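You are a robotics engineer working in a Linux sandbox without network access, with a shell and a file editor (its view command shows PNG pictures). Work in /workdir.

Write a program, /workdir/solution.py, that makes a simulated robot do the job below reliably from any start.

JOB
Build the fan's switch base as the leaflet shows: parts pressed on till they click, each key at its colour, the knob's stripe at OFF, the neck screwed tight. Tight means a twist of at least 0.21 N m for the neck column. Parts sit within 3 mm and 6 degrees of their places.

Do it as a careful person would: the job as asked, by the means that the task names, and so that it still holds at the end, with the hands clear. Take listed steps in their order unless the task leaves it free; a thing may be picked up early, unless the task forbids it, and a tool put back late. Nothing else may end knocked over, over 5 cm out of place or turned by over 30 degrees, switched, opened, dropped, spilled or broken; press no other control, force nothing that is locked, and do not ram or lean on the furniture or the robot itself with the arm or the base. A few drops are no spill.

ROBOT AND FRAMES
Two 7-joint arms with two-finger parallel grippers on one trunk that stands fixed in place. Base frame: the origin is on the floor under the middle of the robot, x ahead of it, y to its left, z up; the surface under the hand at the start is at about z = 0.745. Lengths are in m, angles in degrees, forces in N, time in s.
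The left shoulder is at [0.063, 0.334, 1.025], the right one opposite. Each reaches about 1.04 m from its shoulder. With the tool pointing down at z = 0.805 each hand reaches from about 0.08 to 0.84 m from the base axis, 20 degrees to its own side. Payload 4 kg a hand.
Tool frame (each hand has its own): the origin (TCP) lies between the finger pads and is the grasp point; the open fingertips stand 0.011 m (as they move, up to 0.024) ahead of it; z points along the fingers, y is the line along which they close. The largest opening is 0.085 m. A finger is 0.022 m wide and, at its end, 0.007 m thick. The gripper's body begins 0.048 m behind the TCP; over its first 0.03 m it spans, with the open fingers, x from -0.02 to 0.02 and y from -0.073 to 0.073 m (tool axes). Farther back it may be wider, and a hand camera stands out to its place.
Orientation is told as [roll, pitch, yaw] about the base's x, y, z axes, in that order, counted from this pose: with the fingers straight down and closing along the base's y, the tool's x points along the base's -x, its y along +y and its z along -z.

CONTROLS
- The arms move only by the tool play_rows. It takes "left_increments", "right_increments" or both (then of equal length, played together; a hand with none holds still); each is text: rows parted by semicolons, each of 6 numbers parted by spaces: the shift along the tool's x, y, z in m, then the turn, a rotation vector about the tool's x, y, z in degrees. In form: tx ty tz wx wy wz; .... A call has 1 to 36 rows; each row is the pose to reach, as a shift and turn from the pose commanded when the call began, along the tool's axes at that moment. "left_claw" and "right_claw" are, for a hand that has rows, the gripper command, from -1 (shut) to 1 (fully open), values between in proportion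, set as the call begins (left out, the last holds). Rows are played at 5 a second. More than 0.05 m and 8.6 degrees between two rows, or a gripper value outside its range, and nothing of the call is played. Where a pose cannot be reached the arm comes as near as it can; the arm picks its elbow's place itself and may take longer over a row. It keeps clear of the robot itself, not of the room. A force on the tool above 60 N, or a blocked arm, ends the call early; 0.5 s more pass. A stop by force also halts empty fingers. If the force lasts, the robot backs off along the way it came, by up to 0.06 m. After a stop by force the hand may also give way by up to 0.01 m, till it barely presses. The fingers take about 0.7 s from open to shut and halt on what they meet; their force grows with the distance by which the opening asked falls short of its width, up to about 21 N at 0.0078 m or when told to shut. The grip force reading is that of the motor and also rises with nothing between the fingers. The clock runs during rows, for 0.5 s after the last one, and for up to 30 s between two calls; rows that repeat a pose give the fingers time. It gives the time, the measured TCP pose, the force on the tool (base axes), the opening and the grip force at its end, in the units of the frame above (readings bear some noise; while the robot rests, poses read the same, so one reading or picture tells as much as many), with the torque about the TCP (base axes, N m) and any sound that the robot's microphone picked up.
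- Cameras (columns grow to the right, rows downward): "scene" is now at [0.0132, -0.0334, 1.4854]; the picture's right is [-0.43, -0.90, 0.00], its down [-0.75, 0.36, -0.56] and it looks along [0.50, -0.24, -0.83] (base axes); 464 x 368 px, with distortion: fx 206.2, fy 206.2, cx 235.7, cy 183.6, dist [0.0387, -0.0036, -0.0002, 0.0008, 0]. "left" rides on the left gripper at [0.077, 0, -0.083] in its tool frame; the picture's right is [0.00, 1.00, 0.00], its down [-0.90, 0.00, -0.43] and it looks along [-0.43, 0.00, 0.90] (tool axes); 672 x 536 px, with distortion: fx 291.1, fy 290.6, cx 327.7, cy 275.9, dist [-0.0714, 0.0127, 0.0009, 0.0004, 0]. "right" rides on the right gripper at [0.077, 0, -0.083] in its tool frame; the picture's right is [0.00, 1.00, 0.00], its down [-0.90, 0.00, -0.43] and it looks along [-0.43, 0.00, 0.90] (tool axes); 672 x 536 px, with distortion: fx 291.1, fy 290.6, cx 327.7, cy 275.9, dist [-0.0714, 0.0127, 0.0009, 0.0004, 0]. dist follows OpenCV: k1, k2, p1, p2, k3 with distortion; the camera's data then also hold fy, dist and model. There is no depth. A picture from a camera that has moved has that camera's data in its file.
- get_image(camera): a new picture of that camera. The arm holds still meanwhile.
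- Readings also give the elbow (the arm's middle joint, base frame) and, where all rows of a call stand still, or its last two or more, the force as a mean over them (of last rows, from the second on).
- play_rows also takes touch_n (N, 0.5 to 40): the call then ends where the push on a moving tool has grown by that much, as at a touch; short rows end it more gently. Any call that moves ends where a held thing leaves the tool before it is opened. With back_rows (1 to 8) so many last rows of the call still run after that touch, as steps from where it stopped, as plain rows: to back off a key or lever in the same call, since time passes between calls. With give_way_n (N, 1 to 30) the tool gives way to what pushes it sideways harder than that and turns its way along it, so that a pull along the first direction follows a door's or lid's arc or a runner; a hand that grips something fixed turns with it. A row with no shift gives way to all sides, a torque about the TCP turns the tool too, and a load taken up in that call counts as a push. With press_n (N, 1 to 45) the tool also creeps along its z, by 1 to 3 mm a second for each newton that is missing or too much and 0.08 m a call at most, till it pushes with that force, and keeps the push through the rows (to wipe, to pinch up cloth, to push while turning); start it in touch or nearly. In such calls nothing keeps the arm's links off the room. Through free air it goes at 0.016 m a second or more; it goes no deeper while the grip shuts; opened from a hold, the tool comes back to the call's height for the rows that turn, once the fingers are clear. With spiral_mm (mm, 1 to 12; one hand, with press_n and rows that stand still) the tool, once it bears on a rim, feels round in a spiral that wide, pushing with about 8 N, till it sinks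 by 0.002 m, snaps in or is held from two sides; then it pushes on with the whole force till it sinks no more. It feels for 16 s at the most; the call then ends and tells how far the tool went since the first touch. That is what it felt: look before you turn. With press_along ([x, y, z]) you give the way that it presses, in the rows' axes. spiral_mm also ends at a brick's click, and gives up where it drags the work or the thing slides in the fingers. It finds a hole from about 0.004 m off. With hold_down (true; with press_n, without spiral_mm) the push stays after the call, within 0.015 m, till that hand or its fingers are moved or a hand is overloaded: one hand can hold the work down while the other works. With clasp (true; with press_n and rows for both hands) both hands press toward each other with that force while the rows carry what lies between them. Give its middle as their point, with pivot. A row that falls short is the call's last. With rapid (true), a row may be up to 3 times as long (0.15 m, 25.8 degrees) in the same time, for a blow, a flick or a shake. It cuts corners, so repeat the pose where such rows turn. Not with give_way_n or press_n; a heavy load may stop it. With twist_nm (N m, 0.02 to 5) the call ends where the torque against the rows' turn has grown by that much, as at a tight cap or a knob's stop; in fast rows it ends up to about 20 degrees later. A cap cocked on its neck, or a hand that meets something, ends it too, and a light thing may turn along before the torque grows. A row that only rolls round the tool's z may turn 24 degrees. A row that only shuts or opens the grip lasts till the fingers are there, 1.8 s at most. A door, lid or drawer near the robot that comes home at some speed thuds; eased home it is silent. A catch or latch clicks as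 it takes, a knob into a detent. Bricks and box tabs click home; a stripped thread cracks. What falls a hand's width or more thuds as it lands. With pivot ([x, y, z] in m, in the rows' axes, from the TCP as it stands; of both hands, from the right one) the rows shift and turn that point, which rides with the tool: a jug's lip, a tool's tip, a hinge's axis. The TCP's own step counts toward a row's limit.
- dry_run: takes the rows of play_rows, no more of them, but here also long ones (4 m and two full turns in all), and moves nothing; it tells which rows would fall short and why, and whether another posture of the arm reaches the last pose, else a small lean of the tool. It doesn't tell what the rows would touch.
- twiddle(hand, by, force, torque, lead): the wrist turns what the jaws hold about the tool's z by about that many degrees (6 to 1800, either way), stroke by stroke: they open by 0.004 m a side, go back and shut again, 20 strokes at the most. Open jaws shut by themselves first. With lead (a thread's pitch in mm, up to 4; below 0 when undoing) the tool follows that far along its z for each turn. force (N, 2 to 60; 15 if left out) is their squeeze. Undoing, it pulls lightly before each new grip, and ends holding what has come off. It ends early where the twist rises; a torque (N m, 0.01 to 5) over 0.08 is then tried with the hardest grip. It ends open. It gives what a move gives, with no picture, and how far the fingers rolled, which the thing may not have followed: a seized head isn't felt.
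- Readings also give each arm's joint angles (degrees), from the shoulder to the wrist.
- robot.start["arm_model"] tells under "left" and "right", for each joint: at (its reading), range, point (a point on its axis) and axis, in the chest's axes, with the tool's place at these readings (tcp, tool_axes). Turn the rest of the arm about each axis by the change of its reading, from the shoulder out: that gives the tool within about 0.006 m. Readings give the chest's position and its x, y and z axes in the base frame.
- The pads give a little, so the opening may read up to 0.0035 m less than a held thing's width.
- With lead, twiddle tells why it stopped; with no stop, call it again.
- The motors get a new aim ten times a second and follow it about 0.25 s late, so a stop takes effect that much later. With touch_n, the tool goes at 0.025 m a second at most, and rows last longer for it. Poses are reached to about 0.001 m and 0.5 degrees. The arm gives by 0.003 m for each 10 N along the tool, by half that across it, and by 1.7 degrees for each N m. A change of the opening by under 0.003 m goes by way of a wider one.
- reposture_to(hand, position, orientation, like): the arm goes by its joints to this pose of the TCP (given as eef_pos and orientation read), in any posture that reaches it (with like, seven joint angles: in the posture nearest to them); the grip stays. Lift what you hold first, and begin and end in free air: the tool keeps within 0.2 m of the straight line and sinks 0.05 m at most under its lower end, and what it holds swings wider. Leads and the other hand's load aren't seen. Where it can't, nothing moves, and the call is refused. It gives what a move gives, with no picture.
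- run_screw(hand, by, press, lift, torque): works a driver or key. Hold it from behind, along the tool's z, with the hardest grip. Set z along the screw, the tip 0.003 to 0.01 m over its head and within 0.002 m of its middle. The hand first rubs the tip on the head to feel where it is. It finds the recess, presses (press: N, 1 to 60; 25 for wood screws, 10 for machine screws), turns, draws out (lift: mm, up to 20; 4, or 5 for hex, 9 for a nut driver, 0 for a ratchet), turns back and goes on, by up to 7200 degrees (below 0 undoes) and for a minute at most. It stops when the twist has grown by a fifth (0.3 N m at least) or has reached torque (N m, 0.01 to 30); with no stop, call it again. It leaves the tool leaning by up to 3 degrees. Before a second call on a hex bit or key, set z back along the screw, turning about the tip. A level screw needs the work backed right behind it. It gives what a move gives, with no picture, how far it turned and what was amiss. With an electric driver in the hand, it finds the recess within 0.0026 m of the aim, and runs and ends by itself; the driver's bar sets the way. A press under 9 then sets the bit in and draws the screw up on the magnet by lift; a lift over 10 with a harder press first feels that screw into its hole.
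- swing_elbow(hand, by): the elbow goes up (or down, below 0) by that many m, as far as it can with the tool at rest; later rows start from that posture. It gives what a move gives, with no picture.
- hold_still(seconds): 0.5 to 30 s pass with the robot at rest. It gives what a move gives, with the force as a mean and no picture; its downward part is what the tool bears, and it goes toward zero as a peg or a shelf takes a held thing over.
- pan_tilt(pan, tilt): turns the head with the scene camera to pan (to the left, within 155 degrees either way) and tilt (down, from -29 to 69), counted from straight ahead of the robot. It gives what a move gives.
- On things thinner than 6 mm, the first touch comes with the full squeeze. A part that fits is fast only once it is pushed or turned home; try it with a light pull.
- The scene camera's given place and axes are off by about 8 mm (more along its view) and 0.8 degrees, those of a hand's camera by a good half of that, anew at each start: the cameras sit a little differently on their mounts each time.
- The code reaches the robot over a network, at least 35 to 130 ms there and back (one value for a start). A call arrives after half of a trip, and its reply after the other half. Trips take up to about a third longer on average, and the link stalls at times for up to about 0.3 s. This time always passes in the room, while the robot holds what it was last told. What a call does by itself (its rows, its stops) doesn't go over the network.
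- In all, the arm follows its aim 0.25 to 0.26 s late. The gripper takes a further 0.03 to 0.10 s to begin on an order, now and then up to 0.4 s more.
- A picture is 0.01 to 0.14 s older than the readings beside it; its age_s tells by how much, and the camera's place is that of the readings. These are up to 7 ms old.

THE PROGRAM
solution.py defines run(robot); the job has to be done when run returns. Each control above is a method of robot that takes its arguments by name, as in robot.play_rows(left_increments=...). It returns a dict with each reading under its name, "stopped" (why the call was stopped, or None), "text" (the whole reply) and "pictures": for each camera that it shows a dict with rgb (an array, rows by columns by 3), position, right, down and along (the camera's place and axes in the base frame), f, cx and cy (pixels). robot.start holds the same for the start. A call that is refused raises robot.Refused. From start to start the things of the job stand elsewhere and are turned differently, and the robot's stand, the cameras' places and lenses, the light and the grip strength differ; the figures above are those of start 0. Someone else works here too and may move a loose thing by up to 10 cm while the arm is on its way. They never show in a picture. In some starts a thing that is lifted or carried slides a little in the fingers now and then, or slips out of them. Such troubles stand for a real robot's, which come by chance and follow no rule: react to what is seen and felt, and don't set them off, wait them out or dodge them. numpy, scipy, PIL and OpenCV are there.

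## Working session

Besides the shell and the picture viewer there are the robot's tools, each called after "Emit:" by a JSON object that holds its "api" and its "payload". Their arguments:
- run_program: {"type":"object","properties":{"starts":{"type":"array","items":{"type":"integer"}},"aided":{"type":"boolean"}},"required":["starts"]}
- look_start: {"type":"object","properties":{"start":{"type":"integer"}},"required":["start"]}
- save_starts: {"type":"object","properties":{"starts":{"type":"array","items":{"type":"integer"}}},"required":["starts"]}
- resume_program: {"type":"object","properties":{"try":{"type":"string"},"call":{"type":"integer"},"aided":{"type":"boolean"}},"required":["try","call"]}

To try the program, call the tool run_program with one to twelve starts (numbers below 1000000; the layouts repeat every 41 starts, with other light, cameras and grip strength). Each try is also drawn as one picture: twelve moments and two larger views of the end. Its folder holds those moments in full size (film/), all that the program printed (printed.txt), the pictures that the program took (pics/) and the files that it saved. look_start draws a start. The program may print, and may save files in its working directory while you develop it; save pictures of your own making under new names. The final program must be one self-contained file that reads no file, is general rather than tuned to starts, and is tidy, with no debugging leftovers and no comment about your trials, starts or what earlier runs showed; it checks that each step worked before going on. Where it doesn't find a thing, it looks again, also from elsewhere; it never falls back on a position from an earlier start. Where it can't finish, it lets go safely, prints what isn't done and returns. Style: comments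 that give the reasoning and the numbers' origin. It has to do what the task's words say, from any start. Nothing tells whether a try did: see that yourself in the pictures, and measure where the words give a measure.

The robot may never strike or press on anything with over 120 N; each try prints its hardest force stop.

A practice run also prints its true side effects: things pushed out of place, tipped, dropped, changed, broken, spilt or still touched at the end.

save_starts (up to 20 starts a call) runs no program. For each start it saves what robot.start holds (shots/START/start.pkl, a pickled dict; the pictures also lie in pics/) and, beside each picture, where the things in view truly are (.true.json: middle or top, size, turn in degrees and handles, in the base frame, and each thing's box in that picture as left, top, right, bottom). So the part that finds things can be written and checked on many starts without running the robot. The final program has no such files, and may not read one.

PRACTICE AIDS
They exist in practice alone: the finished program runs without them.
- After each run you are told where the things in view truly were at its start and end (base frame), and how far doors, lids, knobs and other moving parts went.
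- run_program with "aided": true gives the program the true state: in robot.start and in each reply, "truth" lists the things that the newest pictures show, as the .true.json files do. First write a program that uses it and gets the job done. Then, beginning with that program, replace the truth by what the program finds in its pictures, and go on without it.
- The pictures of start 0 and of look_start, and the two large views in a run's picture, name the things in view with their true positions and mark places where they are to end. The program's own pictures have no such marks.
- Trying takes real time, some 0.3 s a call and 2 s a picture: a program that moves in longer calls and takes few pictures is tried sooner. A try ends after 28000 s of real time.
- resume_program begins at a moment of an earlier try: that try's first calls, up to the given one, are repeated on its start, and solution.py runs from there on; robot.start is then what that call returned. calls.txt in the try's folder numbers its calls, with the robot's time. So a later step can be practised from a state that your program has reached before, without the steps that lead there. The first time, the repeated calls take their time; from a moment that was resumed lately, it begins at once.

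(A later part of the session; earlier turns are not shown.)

View /workdir/dev/v1.png

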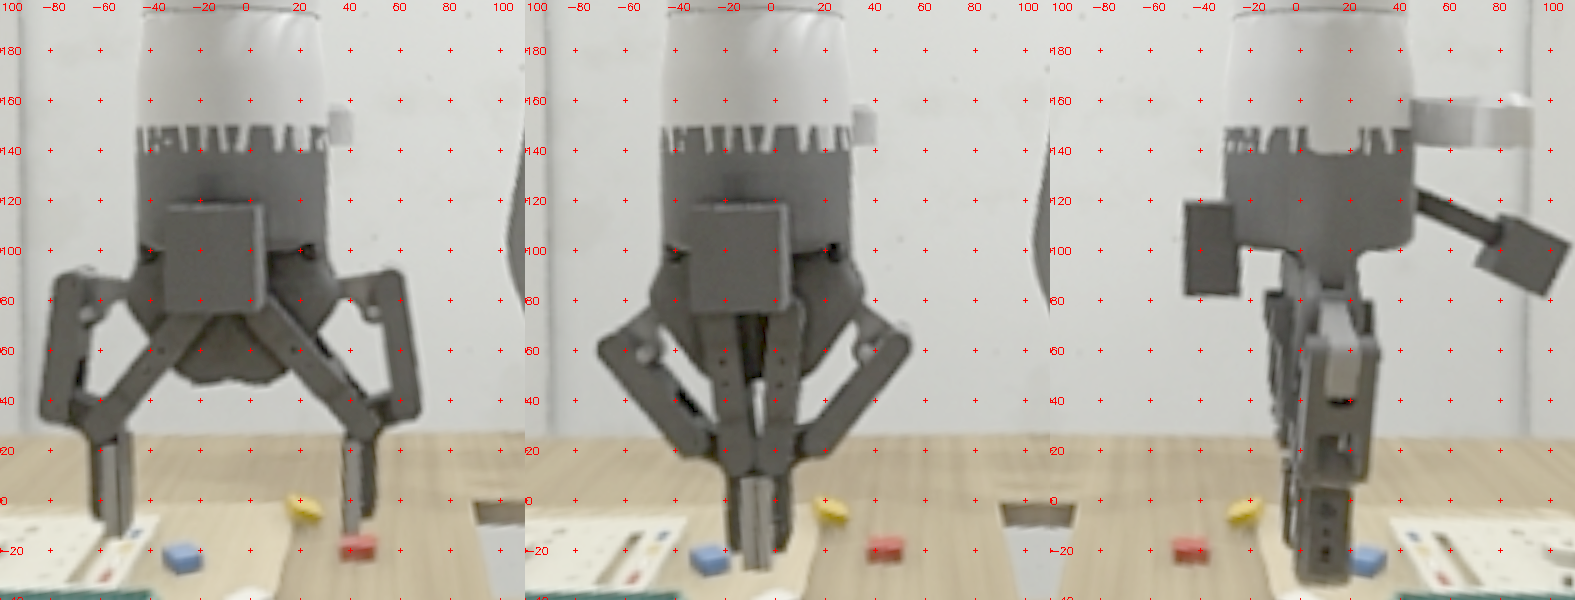

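```bash
cd /workdir; ls; ls src dev runs; cat src/*.py
```

```text
dev
pics
runs
shots
solution.py
src
start0
dev:
base.py
explore1.py
explore2.py
explore3.py
g1.py
m1.py
m2.py
m3.py
m4.py
m5.py
mfit.py
mount20.pkl
mount31.pkl
rec.py
truth.py
v.png
v1.png
v2.png
v3.png

runs:
002_start1
005_start0
006_start0
007_start20
007_start31
008_start23

src:
00_head.py
10_geometry.py
30_view.py
50_hand.py
import functools
import itertools

import cv2
import numpy as np
from scipy.spatial.transform import Rotation

# ----------------------------------------------------------------------------------------------
# Geometry. Poses are 4 x 4 matrices, lengths are metres unless a name or comment says mm.
# ----------------------------------------------------------------------------------------------
MM = 0.001
EX, EY, EZ = np.eye(3)
TOOL_DOWN = np.diag([-1.0, 1.0, -1.0])      # tool axes at the orientation [0, 0, 0]


def unit(v):
    return v / (np.linalg.norm(v, axis=-1, keepdims=True) + 1e-12)


def turn(axis, degrees):
    return cv2.Rodrigues(unit(np.asarray(axis, float)) * np.radians(degrees))[0]


def rotvec(R):
    return Rotation.from_matrix(R).as_rotvec()


def angle(a, b):
    return np.degrees(np.arccos(np.clip(unit(a) @ unit(b), -1, 1)))


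def pose(p=(0, 0, 0), R=None):
    T = np.eye(4)
    T[:3, 3] = p
    if R is not None:
        T[:3, :3] = R
    return T


def inv(T):
    return pose(-T[:3, :3].T @ T[:3, 3], T[:3, :3].T)


def apply(T, points):
    return np.asarray(points) @ T[:3, :3].T + T[:3, 3]


def shifted(T, by):
    return pose(T[:3, 3] + by, T[:3, :3])


def turned(T, R, about):
    """The pose T turned by R round the point `about` (both in T's parent frame)."""
    return pose(about + R @ (T[:3, 3] - about), R @ T[:3, :3])


def heading(v):
    return np.degrees(np.arctan2(v[1], v[0]))


def align(a, b):
    """The smallest turn that takes direction a to direction b."""
    axis = np.cross(a, b)
    if np.linalg.norm(axis) < 1e-9:
        axis = np.cross(a, EX if abs(unit(a)[0]) < 0.9 else EY)
    return turn(axis, angle(a, b))


class Solid:
    """A convex body between two level outlines (mm) with equally many corners."""

    def __init__(self, low, high, z0, z1, tint=None, rims="both"):
        n = len(low)
        self.low = np.c_[low, np.full(n, z0)] * MM
        self.high = np.c_[high, np.full(n, z1)] * MM
        self.corners = np.vstack([self.low, self.high])
        self.sides = unit(np.cross(np.roll(self.low, -1, 0) - self.low, self.high - self.low))
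        self.normals = np.vstack([self.sides, -EZ, EZ])
        self.offsets = np.r_[(self.sides * self.low).sum(1), -z0 * MM, z1 * MM]
        self.middle = self.corners.mean(0)
        self.radius = np.linalg.norm(self.corners - self.middle, axis=1).max()
        self.tint, self.rims = tint, rims

    def edges(self):
        """(from, to, normal of one face, of the other, crisp). An edge that is not crisp, as on
        a round side, shows only where it is the outline."""
        n = len(self.low)
        for i in range(n):
            j, side, before = (i + 1) % n, self.sides[i], self.sides[i - 1]
            yield self.low[i], self.low[j], side, -EZ, self.rims in ("both", "low")
            yield self.high[i], self.high[j], side, EZ, self.rims in ("both", "high")
            yield self.low[i], self.high[i], side, before, self.rims == "both" and side @ before < 0.5

    def blocks(self, points, eye):
        """Which of the lines from these points to the eye pass through this body."""
        ray = eye - points
        t = np.clip(((self.middle - points) * ray).sum(1) / (ray * ray).sum(1), 0, 1)
        near = np.linalg.norm(points + t[:, None] * ray - self.middle, axis=1) < self.radius
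        hit = np.zeros(len(points), bool)
        if near.any():
            room = self.offsets - 0.05 * MM - points[near] @ self.normals.T
            rate = ray[near] @ self.normals.T
            t = room / np.where(np.abs(rate) < 1e-12, 1e-12, rate)
            entry = np.where(rate <= -1e-12, t, 0).max(1)
            leave = np.where(rate > -1e-12, t, 1).min(1)
            hit[near] = entry < leave
        return hit

    def distance(self, points):
        """A lower bound of the points' distance from the body; below 0 inside."""
        return (points @ self.normals.T - self.offsets).max(1)


def rectangle(x0, x1, y0, y1, radius=0):
    if not radius:
        return np.array([(x1, y1), (x0, y1), (x0, y0), (x1, y0)], float)
    centres = rectangle(x0 + radius, x1 - radius, y0 + radius, y1 - radius)
    arcs = np.radians(90 * np.arange(4)[:, None] + np.linspace(0, 90, 4))
    return (centres[:, None] + radius * np.stack([np.cos(arcs), np.sin(arcs)], -1)).reshape(-1, 2)


def circle(radius, x=0, y=0, n=24):
    a = 2 * np.pi * np.arange(n) / n
    return np.c_[x + radius * np.cos(a), y + radius * np.sin(a)]


def box(x0, x1, y0, y1, z0, z1, tint=None, radius=0, rims="both"):
    outline = rectangle(x0, x1, y0, y1, radius)
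    return Solid(outline, outline, z0, z1, tint, rims)


def cone(r0, r1, z0, z1, tint=None, at=(0, 0), rims="both"):
    return Solid(circle(r0, *at), circle(r1, *at), z0, z1, tint, rims)


class Mark:
    """A printed patch or a hole's mouth (mm) on a level face that looks up (1) or down (-1)."""

    def __init__(self, outline, z, tint=None, facing=1):
        self.corners = np.c_[outline, np.full(len(outline), z)] * MM
        self.normal, self.tint = facing * EZ, tint

    def edges(self):
        for a, b in zip(self.corners, np.roll(self.corners, -1, 0)):
            yield a, b, self.normal, self.normal, True


class Shape:
    """A thing's model: solids and marks, with sample points along all their edges."""

    def __init__(self, solids, marks=(), spacing=1.5):
        self.solids, self.marks = solids, list(marks)
        self.corners = np.vstack([s.corners for s in solids])
        self.lo, self.hi = self.corners.min(0), self.corners.max(0)
        self.middle = (self.lo + self.hi) / 2
        self.radius = np.linalg.norm(self.corners - self.middle, axis=1).max()
        rows = []
        for piece in solids + self.marks:
            for a, b, one, other, crisp in piece.edges():
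                n = max(1, round(np.linalg.norm(b - a) / (spacing * MM)))
                points = a + (np.arange(n)[:, None] + 0.5) / n * (b - a)
                rows.append(np.c_[points, np.tile(np.r_[unit(b - a), one, other, crisp], (n, 1))])
        rows = np.vstack(rows)
        # Where another solid carries one of an edge's two faces on, there is no edge to see.
        points, one, other = rows[:, :3], rows[:, 6:9], rows[:, 9:12]
        bend = (one * other).sum(1, keepdims=True)
        seam = np.zeros(len(rows), bool)
        for face, out in ((one, other), (other, one)):
            probe = points + 0.3 * MM * unit(out - bend * face)
            seam |= (self.distance(probe - 0.02 * MM * face) < 0) & (self.distance(probe + 0.1 * MM * face) > 0)
        rows = rows[~seam | (bend[:, 0] > 0.9)]
        self.points, self.tangents, self.one, self.other, crisp = np.split(rows, [3, 6, 9, 12], 1)
        self.crisp = crisp[:, 0] > 0

    def visible(self, eye):
        """Indices of the edge samples that show from the eye, and which of them are outline."""
        sight = eye - self.points
        a, b = (sight * self.one).sum(1) > 0, (sight * self.other).sum(1) > 0
        index = np.flatnonzero(np.where(self.crisp, a | b, a ^ b))
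        index = index[~self.blocks(self.points[index], eye)]
        return index, (a ^ b)[index]

    def blocks(self, points, eye):
        hit = np.zeros(len(points), bool)
        for solid in self.solids:
            hit |= solid.blocks(points, eye)
        return hit

    def distance(self, points):
        return np.min([s.distance(points) for s in self.solids], 0)


# ----------------------------------------------------------------------------------------------
# Pictures, and fitting models to their edges
# ----------------------------------------------------------------------------------------------
BORDER = 24         # px added round a picture, since taking out the lens's barrel widens it


class View:
    """One picture, redrawn as a pinhole camera would have taken it."""

    def __init__(self, picture, hand=None):
        self.hand = hand
        self.f, self.centre = picture["f"], np.array([picture["cx"], picture["cy"]]) + BORDER
        height, width = picture["rgb"].shape[:2]
        lens = np.array([[picture["f"], 0, picture["cx"]], [0, picture.get("fy", self.f), picture["cy"]], [0, 0, 1]])
        plain = np.array([[self.f, 0, self.centre[0]], [0, self.f, self.centre[1]], [0, 0, 1]])
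        u, v = cv2.initUndistortRectifyMap(lens, np.array(picture.get("dist", [0] * 5), float), None, plain,
                                           (width + 2 * BORDER, height + 2 * BORDER), cv2.CV_32FC1)
        self.rgb = cv2.remap(np.ascontiguousarray(picture["rgb"]), u, v, cv2.INTER_CUBIC, borderMode=cv2.BORDER_REPLICATE)
        self.free = (u > 2) & (v > 2) & (u < width - 3) & (v < height - 3)
        axes = np.c_[picture["right"], picture["down"], picture["along"]]
        self.told = pose(picture["position"], Rotation.from_matrix(axes).as_matrix())

    def tone(self):
        """Colours on a root scale, on which steps in dark and in light places weigh alike."""
        return cv2.GaussianBlur(np.sqrt(self.rgb.astype(np.float32) + 4) * 16, (0, 0), 0.7)

    @property
    def pose(self):
        return self.told if self.hand is None else self.told @ self.hand.mount_error

    def project(self, points):
        q = apply(inv(self.pose), points)
        return self.centre + self.f * q[..., :2] / np.maximum(q[..., 2:], 0.005)

    def rays(self, pixels):
        q = (np.asarray(pixels, float) - self.centre) / self.f
        return np.concatenate([q, np.ones_like(q[..., :1])], -1) @ self.pose[:3, :3].T

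    def on_level(self, pixels, z):
        ray, eye = self.rays(pixels), self.pose[:3, 3]
        return eye + ray * ((z - eye[2]) / np.minimum(ray[..., 2:], -1e-3))

    def shows(self, pixels):
        u, v = np.round(pixels).astype(int).T
        inside = (u >= 0) & (v >= 0) & (u < self.free.shape[1]) & (v < self.free.shape[0])
        return inside & self.free[v * inside, u * inside]


def sample(image, pixels):
    pixels = pixels.astype(np.float32)
    return cv2.remap(image, pixels[..., 0], pixels[..., 1], cv2.INTER_LINEAR, borderMode=cv2.BORDER_REPLICATE)


def match_edges(view, shape, T, reach, others=()):
    """For each edge sample of the model that shows, look `reach` px across the edge for the best
    colour step. Gives the samples' indices and places, the rate at which a sample moves across
    its edge (px for each m), the step's distance (px) and its strength (0 to 1)."""
    camera = view.pose
    index, _ = shape.visible(apply(inv(T), camera[:3, 3]))
    points = apply(T, shape.points[index])
    keep = view.shows(view.project(points))
    for other, at in others:
        keep &= ~other.blocks(apply(inv(at), points), apply(inv(at), camera[:3, 3]))
    index, points = index[keep], points[keep]
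    if not len(index):
        return index, points, points, np.zeros(0), np.zeros(0)
    q, pixel = apply(inv(camera), points), view.project(points)
    along = unit(view.project(points + 0.1 * MM * shape.tangents[index] @ T[:3, :3].T) - pixel)
    across = np.c_[-along[:, 1], along[:, 0]]
    steps = np.arange(-np.ceil(reach) - 1.5, np.ceil(reach) + 1.6, 0.5)
    line = pixel[:, None] + steps[:, None] * across[:, None]
    colours = sum(sample(view.tone, line + k * along[:, None]) for k in (-1.2, 0, 1.2)) / 3
    slope = np.linalg.norm(colours[:, 2:] - colours[:, :-2], axis=2)
    left, mid, right, steps = slope[:, :-2], slope[:, 1:-1], slope[:, 2:], steps[2:-2]
    strength = mid ** 2 / (mid ** 2 + 6.0 ** 2)             # grain alone makes steps of about 2
    merit = np.sqrt(mid) * strength * np.exp(-(steps / reach) ** 2) * (mid >= left) * (mid > right)
    at = np.arange(len(index)), merit.argmax(1)
    offset = steps[at[1]] + 0.25 * np.clip((left - right)[at] / np.minimum((left - 2 * mid + right)[at], -1e-6), -1, 1)
    rate = np.c_[across, -(across * q[:, :2]).sum(1) / q[:, 2]] * (view.f / q[:, 2:])
    return index, points, rate @ camera[:3, :3].T, offset, strength[at] * (merit[at] > 0)


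def nudged(T, step, about):
    return shifted(turned(T, cv2.Rodrigues(step[3:6])[0], about), step[:3])


# ----------------------------------------------------------------------------------------------
# The arms
# ----------------------------------------------------------------------------------------------
class Trouble(Exception):
    """A step did not go as planned; the caller looks again or gives up."""


class Hand:
    """One arm: its readings, what it can reach, and its moves in base coordinates."""

    def __init__(self, robot, name, readings):
        self.robot, self.name, self.readings = robot, name, readings
        self.mount_error = np.eye(4)
        self.aim = self.pose            # rows count from the commanded pose, so it is kept here
        self.opening = OPEN
        model = robot.start["arm_model"][name]
        chest = pose(readings["chest position"], np.array(readings["chest axes"]).T)
        points = apply(chest, model["point"])
        self.shoulder = points[1]
        self.upper_arm, self.forearm = np.linalg.norm(points[3] - points[1]), np.linalg.norm(points[5] - points[3])
        self.wrist_length = np.linalg.norm(apply(chest, model["tcp"]) - points[5])
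        self.roll_sign = np.sign(np.dot(model["axis"][6], model["tool_axes"][2]))
        self.roll_zero = self.roll_sign * model["at"][6] - self.bare_roll(self.pose, self.elbow)

    def reading(self, key):
        return np.array(self.readings[f"{self.name}_{key}"], float)

    @property
    def pose(self):
        R = Rotation.from_euler("xyz", self.reading("orientation"), degrees=True).as_matrix()
        return pose(self.reading("eef_pos"), R @ TOOL_DOWN)

    @property
    def width(self):
        return float(self.reading("width"))

    @property
    def elbow(self):
        return self.reading("elbow")

    # --- what the arm can reach ---
    def wrist(self, T):
        return T[:3, 3] - self.wrist_length * T[:3, 2]

    def stretch(self, T):
        """How much farther (m) the wrist could go from the shoulder with the tool at T."""
        return self.upper_arm + self.forearm - np.linalg.norm(self.wrist(T) - self.shoulder)

    def elbow_for(self, T, swivel):
        """The elbow's place, swung by `swivel` degrees from straight above the shoulder-wrist line."""
        line = self.wrist(T) - self.shoulder
        d = min(np.linalg.norm(line), self.upper_arm + self.forearm - 0.001)
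        along = (self.upper_arm ** 2 - self.forearm ** 2 + d * d) / (2 * d)
        up = turn(line, swivel) @ unit(EZ - unit(line)[2] * unit(line))
        return self.shoulder + along * unit(line) + np.sqrt(max(self.upper_arm ** 2 - along ** 2, 0)) * up

    @property
    def swivel(self):
        line, elbow = unit(self.wrist(self.pose) - self.shoulder), self.elbow - self.shoulder
        up = unit(EZ - line[2] * line)
        return np.degrees(np.arctan2(np.cross(line, up) @ elbow, up @ elbow))

    def bare_roll(self, T, elbow):
        hinge = np.cross(self.wrist(T) - elbow, T[:3, 2])
        return -np.degrees(np.arctan2(hinge @ T[:3, 1], hinge @ T[:3, 0]))

    def roll_for(self, T, swivel):
        """The last joint's angle at T, counted the way the tool turns about its z."""
        return (self.bare_roll(T, self.elbow_for(T, swivel)) + self.roll_zero + 180) % 360 - 180

    # --- calls ---
    def call(self, control, **arguments):
        reply = getattr(self.robot, control)(**arguments)
        self.readings.update({k: v for k, v in reply.items() if k not in ("pictures", "text", "stopped")})
        return reply

    def rows(self, poses):
        steps = [inv(self.aim) @ T for T in poses]
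        return ";".join(" ".join(f"{v:.5f}" for v in np.r_[S[:3, 3], np.degrees(rotvec(S[:3, :3]))]) for S in steps)

    def play(self, poses, opening=None, **options):
        options[f"{self.name}_increments"] = self.rows(poses)
        if opening is not None:
            options[f"{self.name}_claw"] = float(np.clip(2 * opening / OPEN - 1, -1, 1))
            self.opening = opening
        reply = self.call("play_rows", **options)
        # A stop or a press leaves the aim near where the tool is, not where the rows lead.
        astray = np.linalg.norm(self.pose[:3, 3] - poses[-1][:3, 3]) > 0.008
        self.aim = self.pose if reply["stopped"] or astray or "press_n" in options else poses[-1]
        return reply

    def picture(self):
        return View(self.call("get_image", camera=self.name)["pictures"][self.name], self)


def between(A, B, step=0.04, degrees=8.0, extra_roll=0.0):
    """Rows from pose A to pose B along a straight line, eased at both ends."""
    spin = rotvec(A[:3, :3].T @ B[:3, :3])
    total = np.linalg.norm(np.degrees(spin) + extra_roll * EZ) if extra_roll else np.degrees(np.linalg.norm(spin))
    need = max(np.linalg.norm(B[:3, 3] - A[:3, 3]) / step, total / degrees)
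    speeds = np.ones(1) if need <= 0.3 else np.r_[0.5, np.ones(int(np.ceil(max(need - 1, 0)))), 0.5]
    return [pose(A[:3, 3] + s * (B[:3, 3] - A[:3, 3]), A[:3, :3] @ cv2.Rodrigues(s * spin)[0] @ turn(EZ, s * extra_roll))
            for s in np.cumsum(speeds) / speeds.sum()]


def down(p, yaw=0.0, lean=0.0):
    """A tool pose with the fingers down. Seen from the camera the fingers lie toward `yaw`;
    `lean` swings the fingertips that way."""
    return pose(p, turn(EZ, yaw) @ turn(EY, -lean) @ TOOL_DOWN)
```

```bash
cd /workdir; cat dev/truth.py dev/rec.py dev/mfit.py; cat dev/m1.py dev/m2.py | head -200
```

```text
import json,glob,pickle,numpy as np
def things(s):
    out={}
    for c in ('scene','right','left'):
        for t in json.load(open(f'/workdir/shots/{s}/pics/000_{c}.true.json'))['things']:
            out[(t['name'],tuple(t['centre']))]=t
    return list(out.values())
def start(s): return pickle.load(open(f'/workdir/shots/{s}/start.pkl','rb'))
import cv2
def project(pic,P):
    P=np.asarray(P,float).reshape(-1,3)-pic['position']
    x=P@pic['right'];y=P@pic['down'];z=P@pic['along'];x=x/z;y=y/z
    k1,k2,p1,p2,k3=pic['dist'];r=x*x+y*y;g=1+k1*r+k2*r*r+k3*r**3
    return np.c_[pic['cx']+pic['f']*(x*g+2*p1*x*y+p2*(r+2*x*x)),pic['cy']+pic['fy']*(y*g+p1*(r+2*y*y)+2*p2*x*y)]
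def ortho(pic,x0,x1,y0,y1,z,res):
    xs=np.arange(x1,x0,-res);ys=np.arange(y1,y0,-res)
    X,Y=np.meshgrid(xs,ys,indexing='ij')
    uv=project(pic,np.c_[X.ravel(),Y.ravel(),np.full(X.size,z)]).reshape(X.shape+(2,)).astype(np.float32)
    return cv2.remap(pic['rgb'][...,::-1].copy(),uv[...,0],uv[...,1],cv2.INTER_CUBIC)
def log(run):
    out=[]
    with open(f'/workdir/runs/{run}/log.pkl','rb') as f:
        while True:
            try: out.append(pickle.load(f))
            except EOFError: return out
def pics(run,cam='right'):
    return [r['pictures'][cam] for n,k,r,t in log(run) if n=='get_image' and cam in r['pictures']]
def crops(P,c,rad,size=300,maxd=0.2,n=8):
    out=[]
    for i,p in enumerate(P):
        d=(np.array(c)-p['position']);z=d@p['along']
        if z<0.05 or np.linalg.norm(d)>maxd: continue
        u=project(p,c)[0];r=rad*p['f']/z
        if not(r<u[0]<672-r and r<u[1]<345-r*0.5): continue
        k=size/(2*r);M=np.array([[-k,0,size/2+k*u[0]],[0,-k,size/2+k*u[1]]])
        a=cv2.warpAffine(p['rgb'][...,::-1].copy(),M,(size,size),flags=cv2.INTER_LANCZOS4)
        cv2.putText(a,str(i),(3,15),0,0.5,(0,0,255),1);out.append((np.linalg.norm(d),a))
    out.sort(key=lambda x:x[0]);out=[a for _,a in out[:n]]
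    return out+[np.zeros((size,size,3),np.uint8)]*(n-len(out))
import pickle, time as _time
class Rec:
    """practice only: keeps every call and reply"""
    def __init__(s,robot):
        s.r=robot;s.Refused=robot.Refused;s.start=robot.start;s.f=open('log.pkl','wb');s.n=0
        pickle.dump(('start',{},robot.start,0),s.f)
    def __getattr__(s,n):
        def call(**k):
            t=_time.time();out=getattr(s.r,n)(**k);s.n+=1
            pickle.dump((n,k,out,_time.time()-t),s.f);s.f.flush();return out
        return call
# dev: joint fit of poses, mount and shape parameters
import sys,glob
from truth import *
for f in ('00_head','10_geometry','30_view'): exec(open(f'/workdir/src/{f}.py').read())
np.set_printoptions(precision=2,suppress=True,linewidth=160)
class H:
    def __init__(s): s.mount_error=np.eye(4)
def views(run,hand,cam='right'):
    V=[View(p,hand) for p in pics(run,cam)]
    for v in V:
        m=np.ones(v.free.shape,np.uint8)
        cv2.fillPoly(m,[np.array([[0,420],[150,385],[195,340],[270,340],[275,400],[235,520],[490,520],[440,400],[445,340],[520,340],[570,385],[720,420],[720,584],[0,584]])],0)
        v.free&=m>0
    return V
def tpose(t,shape):
    R=turn(EZ,t['yaw']);return pose(np.array(t['centre'])-R@shape.middle,R)
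def joint(items,V,hand,reaches,mount=True,verbose=True,maxd=0.3):
    # item: dict(make, par(dict), free(list), T, flat)
    for reach in reaches:
        n=6+sum(6+len(it['free']) for it in items);A=np.zeros((n,n));b=np.zeros(n);o=6;stat=[]
        for it in items:
            sh=it['make'](**it['par']);T=it['T'];c=apply(T,sh.middle);D=[]
            for k in it['free']:
                q=dict(it['par']);q[k]+=0.002;s2=it['make'](**q)
                if len(s2.points)!=len(sh.points):
                    q[k]-=0.004;s2=it['make'](**q);sg=-1
                else: sg=1
                if len(s2.points)==len(sh.points): D.append(sg*(s2.points-sh.points)/0.002)
                else:
                    from scipy.spatial import cKDTree
                    d,j=cKDTree(s2.points).query(sh.points);D.append(sg*(s2.points[j]-sh.points)/0.002*(d<2e-5)[:,None])
            res=[]
            for v in V:
                if np.linalg.norm(v.pose[:3,3]-c)>maxd: continue
                idx,P,g,r,w=match_edges(v,sh,T,reach,it.get('others',()))
                if len(idx)<10: continue
                C=v.pose;gc=g@C[:3,:3];x=apply(inv(C),P)
                J=np.zeros((len(idx),n))
                if mount: J[:,:3]=-gc;J[:,3:6]=-np.cross(x,gc)
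                J[:,o:o+3]=g;J[:,o+3:o+6]=np.cross(P-c,g)
                for k,d in enumerate(D): J[:,o+6+k]=((d[idx]@T[:3,:3].T)*g).sum(1)
                ww=w/(1+(r/(0.25*reach+0.1))**2);A+=J.T@(J*ww[:,None]);b+=J.T@(ww*r);res+=list(r[w>0.5])
            stat.append((len(res),round(float(np.median(np.abs(res))),2)))
            A[o:o+6,o:o+6]+=np.diag([1e2]*3+[1e-1]*3)
            if it.get('flat',True): A[o+3,o+3]+=1e12;A[o+4,o+4]+=1e12
            if it.get('fixz'): A[o+2,o+2]+=1e14
            if it.get('round'): A[o+5,o+5]+=1e12
            for k in range(len(D)):A[o+6+k,o+6+k]+=1.0
            it['o']=o;it['c']=c;o+=6+len(D)
        A[:6,:6]+=np.diag([1e3]*3+[1e1]*3)
        x=np.linalg.solve(A,b)*1.3
        hand.mount_error=hand.mount_error@pose(x[:3],cv2.Rodrigues(x[3:6])[0])
        for it in items:
            o=it['o'];it['T']=nudged(it['T'],x[o:o+6],it['c'])
            for k,nm in enumerate(it['free']): it['par'][nm]+=x[o+6+k]
    if verbose:
        print('mount',hand.mount_error[:3,3]*1000,np.degrees(rotvec(hand.mount_error[:3,:3])))
        for it,s in zip(items,stat):
            print(it['make'].__name__,s,it['T'][:3,3]*1000,Rotation.from_matrix(it['T'][:3,:3]).as_euler('ZYX',degrees=True),{k:round(float(it['par'][k]),2) for k in it['free']})
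def draw(v,sh,T,size=500,rad=None,gamma=0.7,others=(),reach=2,show=True):
    c=apply(T,sh.middle);u=v.project(c);z=apply(inv(v.pose),c)[2];r=(rad or sh.radius*1.1)*v.f/z;k=size/(2*r)
    M=np.array([[-k,0,size/2+k*u[0]],[0,-k,size/2+k*u[1]]])
    a=cv2.warpAffine(v.rgb[...,::-1].copy(),M,(size,size),flags=cv2.INTER_CUBIC);a=(255*(a/255.)**gamma).astype(np.uint8)
    if show:
        idx,P,g,r,w=match_edges(v,sh,T,reach,others)
        for p,rr,ww in zip(v.project(P)@M[:,:2].T+M[:,2],r,w):
            cv2.circle(a,tuple(int(round(x*8)) for x in p),8,(0,255,0) if abs(rr)<0.6 and ww>0.3 else (0,0,255),-1,cv2.LINE_AA,3)
    return a
def best(V,sh,T,n):
    c=apply(T,sh.middle);L=[v for v in V if v.shows(v.project(apply(T,sh.corners))).mean()>0.8]
    return sorted(L,key=lambda v:np.linalg.norm(v.pose[:3,3]-c))[:n]
def vortho(v,T,x0,x1,y0,y1,z,k=6,grid=10,gamma=0.6):
    X,Y=np.meshgrid(np.arange(x0,x1,1/k),np.arange(y1,y0,-1/k))
    a=sample(v.rgb[...,::-1].copy(),v.project(apply(T,np.stack([X,Y,X*0+z],-1)*MM)));a=(255*(a/255.)**gamma).astype(np.uint8)
    for x in range(int(np.ceil(x0/grid))*grid,int(x1),grid):
        cv2.putText(a,str(x),(int((x-x0)*k)-8,10),0,0.35,(0,0,255))
        for y in range(int(np.ceil(y0/grid))*grid,int(y1),grid):
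            cv2.drawMarker(a,(int((x-x0)*k),int((y1-y)*k)),(0,0,255),cv2.MARKER_CROSS,4)
            cv2.putText(a,str(y),(0,int((y1-y)*k)+4),0,0.35,(0,0,255))
    return a
from mfit import *
def weight(a=18,b=35,h=22,y1=21,y2=-21,r=3.5): return Shape([box(-a,a,-b,b,0,h)],[Mark(circle(r,0,y1,12),h),Mark(circle(r,0,y2,12),h)])
def timer(a=24,b=20,h=22,l0=-22,l1=-10,lb=18): return Shape([box(-a,a,-b,b,0,h)],[Mark(rectangle(l0,l1,-lb,lb),h)])
def knob(r=15.5,h=17): return Shape([cone(16,r,0,h)],[Mark(rectangle(-1.3,1.3,2,14),h)])
def panel(a=88.5,b=78.5,h=9): return Shape([box(-a,a,-b,b,0,h,radius=8)],spacing=3)
def key(a=11.5,b=14,h=14): return Shape([box(-a,a,-b,b,0,h,radius=1.5,rims=None)])
hand=H();V=views('007_start31',hand);Tr={t['name']:t for t in log('007_start31')[0][2]['truth']}
def item(make,t,free=(),z=None,**k):
    import inspect
    par={n:float(p.default) for n,p in inspect.signature(make).parameters.items()}
    T=tpose(t,make());T[2,3]=t['foot_top_z'][0]
    return dict(make=make,par=par,free=list(free),T=T,**k)
if __name__=='__main__':
    I=[item(weight,Tr['iron ballast weight']),item(knob,Tr['timer knob']),item(key,dict(centre=[0.435,-0.493,0.752],yaw=-61,foot_top_z=[0.745]))]
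    joint(I,V,hand,[14,14,10,10,6,6,4,4,3])
    I[0]['free']=['a','b','h','y1','y2','r'];I[1]['free']=['r','h'];I[2]['free']=['a','b','h']
    joint(I,V,hand,[4,3,3,2,2,2,2,2])
    pickle.dump(hand.mount_error,open('mount31.pkl','wb'))
    cv2.imwrite('v1.png',np.vstack([np.hstack([draw(v,it['make'](**it['par']),it['T'],300) for v in best(V,it['make'](),it['T'],5)]) for it in I]))
from m1 import *
I=[item(weight,Tr['iron ballast weight'],fixz=1),item(knob,Tr['timer knob'],fixz=1),item(key,dict(centre=[0.435,-0.493,0.752],yaw=-61,foot_top_z=[0.745]),fixz=1)]
joint(I,V,hand,[14,14,10,10,6,6,4,4,3],verbose=False)
I[0]['free']=['a','b','h','y1','y2','r'];I[1]['free']=['r','h'];I[2]['free']=['a','b','h']
joint(I,V,hand,[4,3,3,2,2,2,2,2])
pickle.dump(hand.mount_error,open('mount31.pkl','wb'))
F=pose([0.663,-0.33,0.754],turn(EZ,-90));P=pose([0.711,-0.545,0.754],turn(EZ,-90))
def top(T): return sorted(V,key=lambda v:np.linalg.norm((v.pose[:3,3]-T[:3,3])[:2]))
for v in top(F)[:8]: print(V.index(v),apply(inv(F),v.pose[:3,3])*1000)
for v in top(P)[:6]: print(V.index(v),apply(inv(P),v.pose[:3,3])*1000)
cv2.imwrite('v1.png',vortho(top(F)[0],F,-100,100,-90,90,9,k=6))
cv2.imwrite('v2.png',vortho(top(P)[0],P,-100,100,-90,90,9,k=6,gamma=1))
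```

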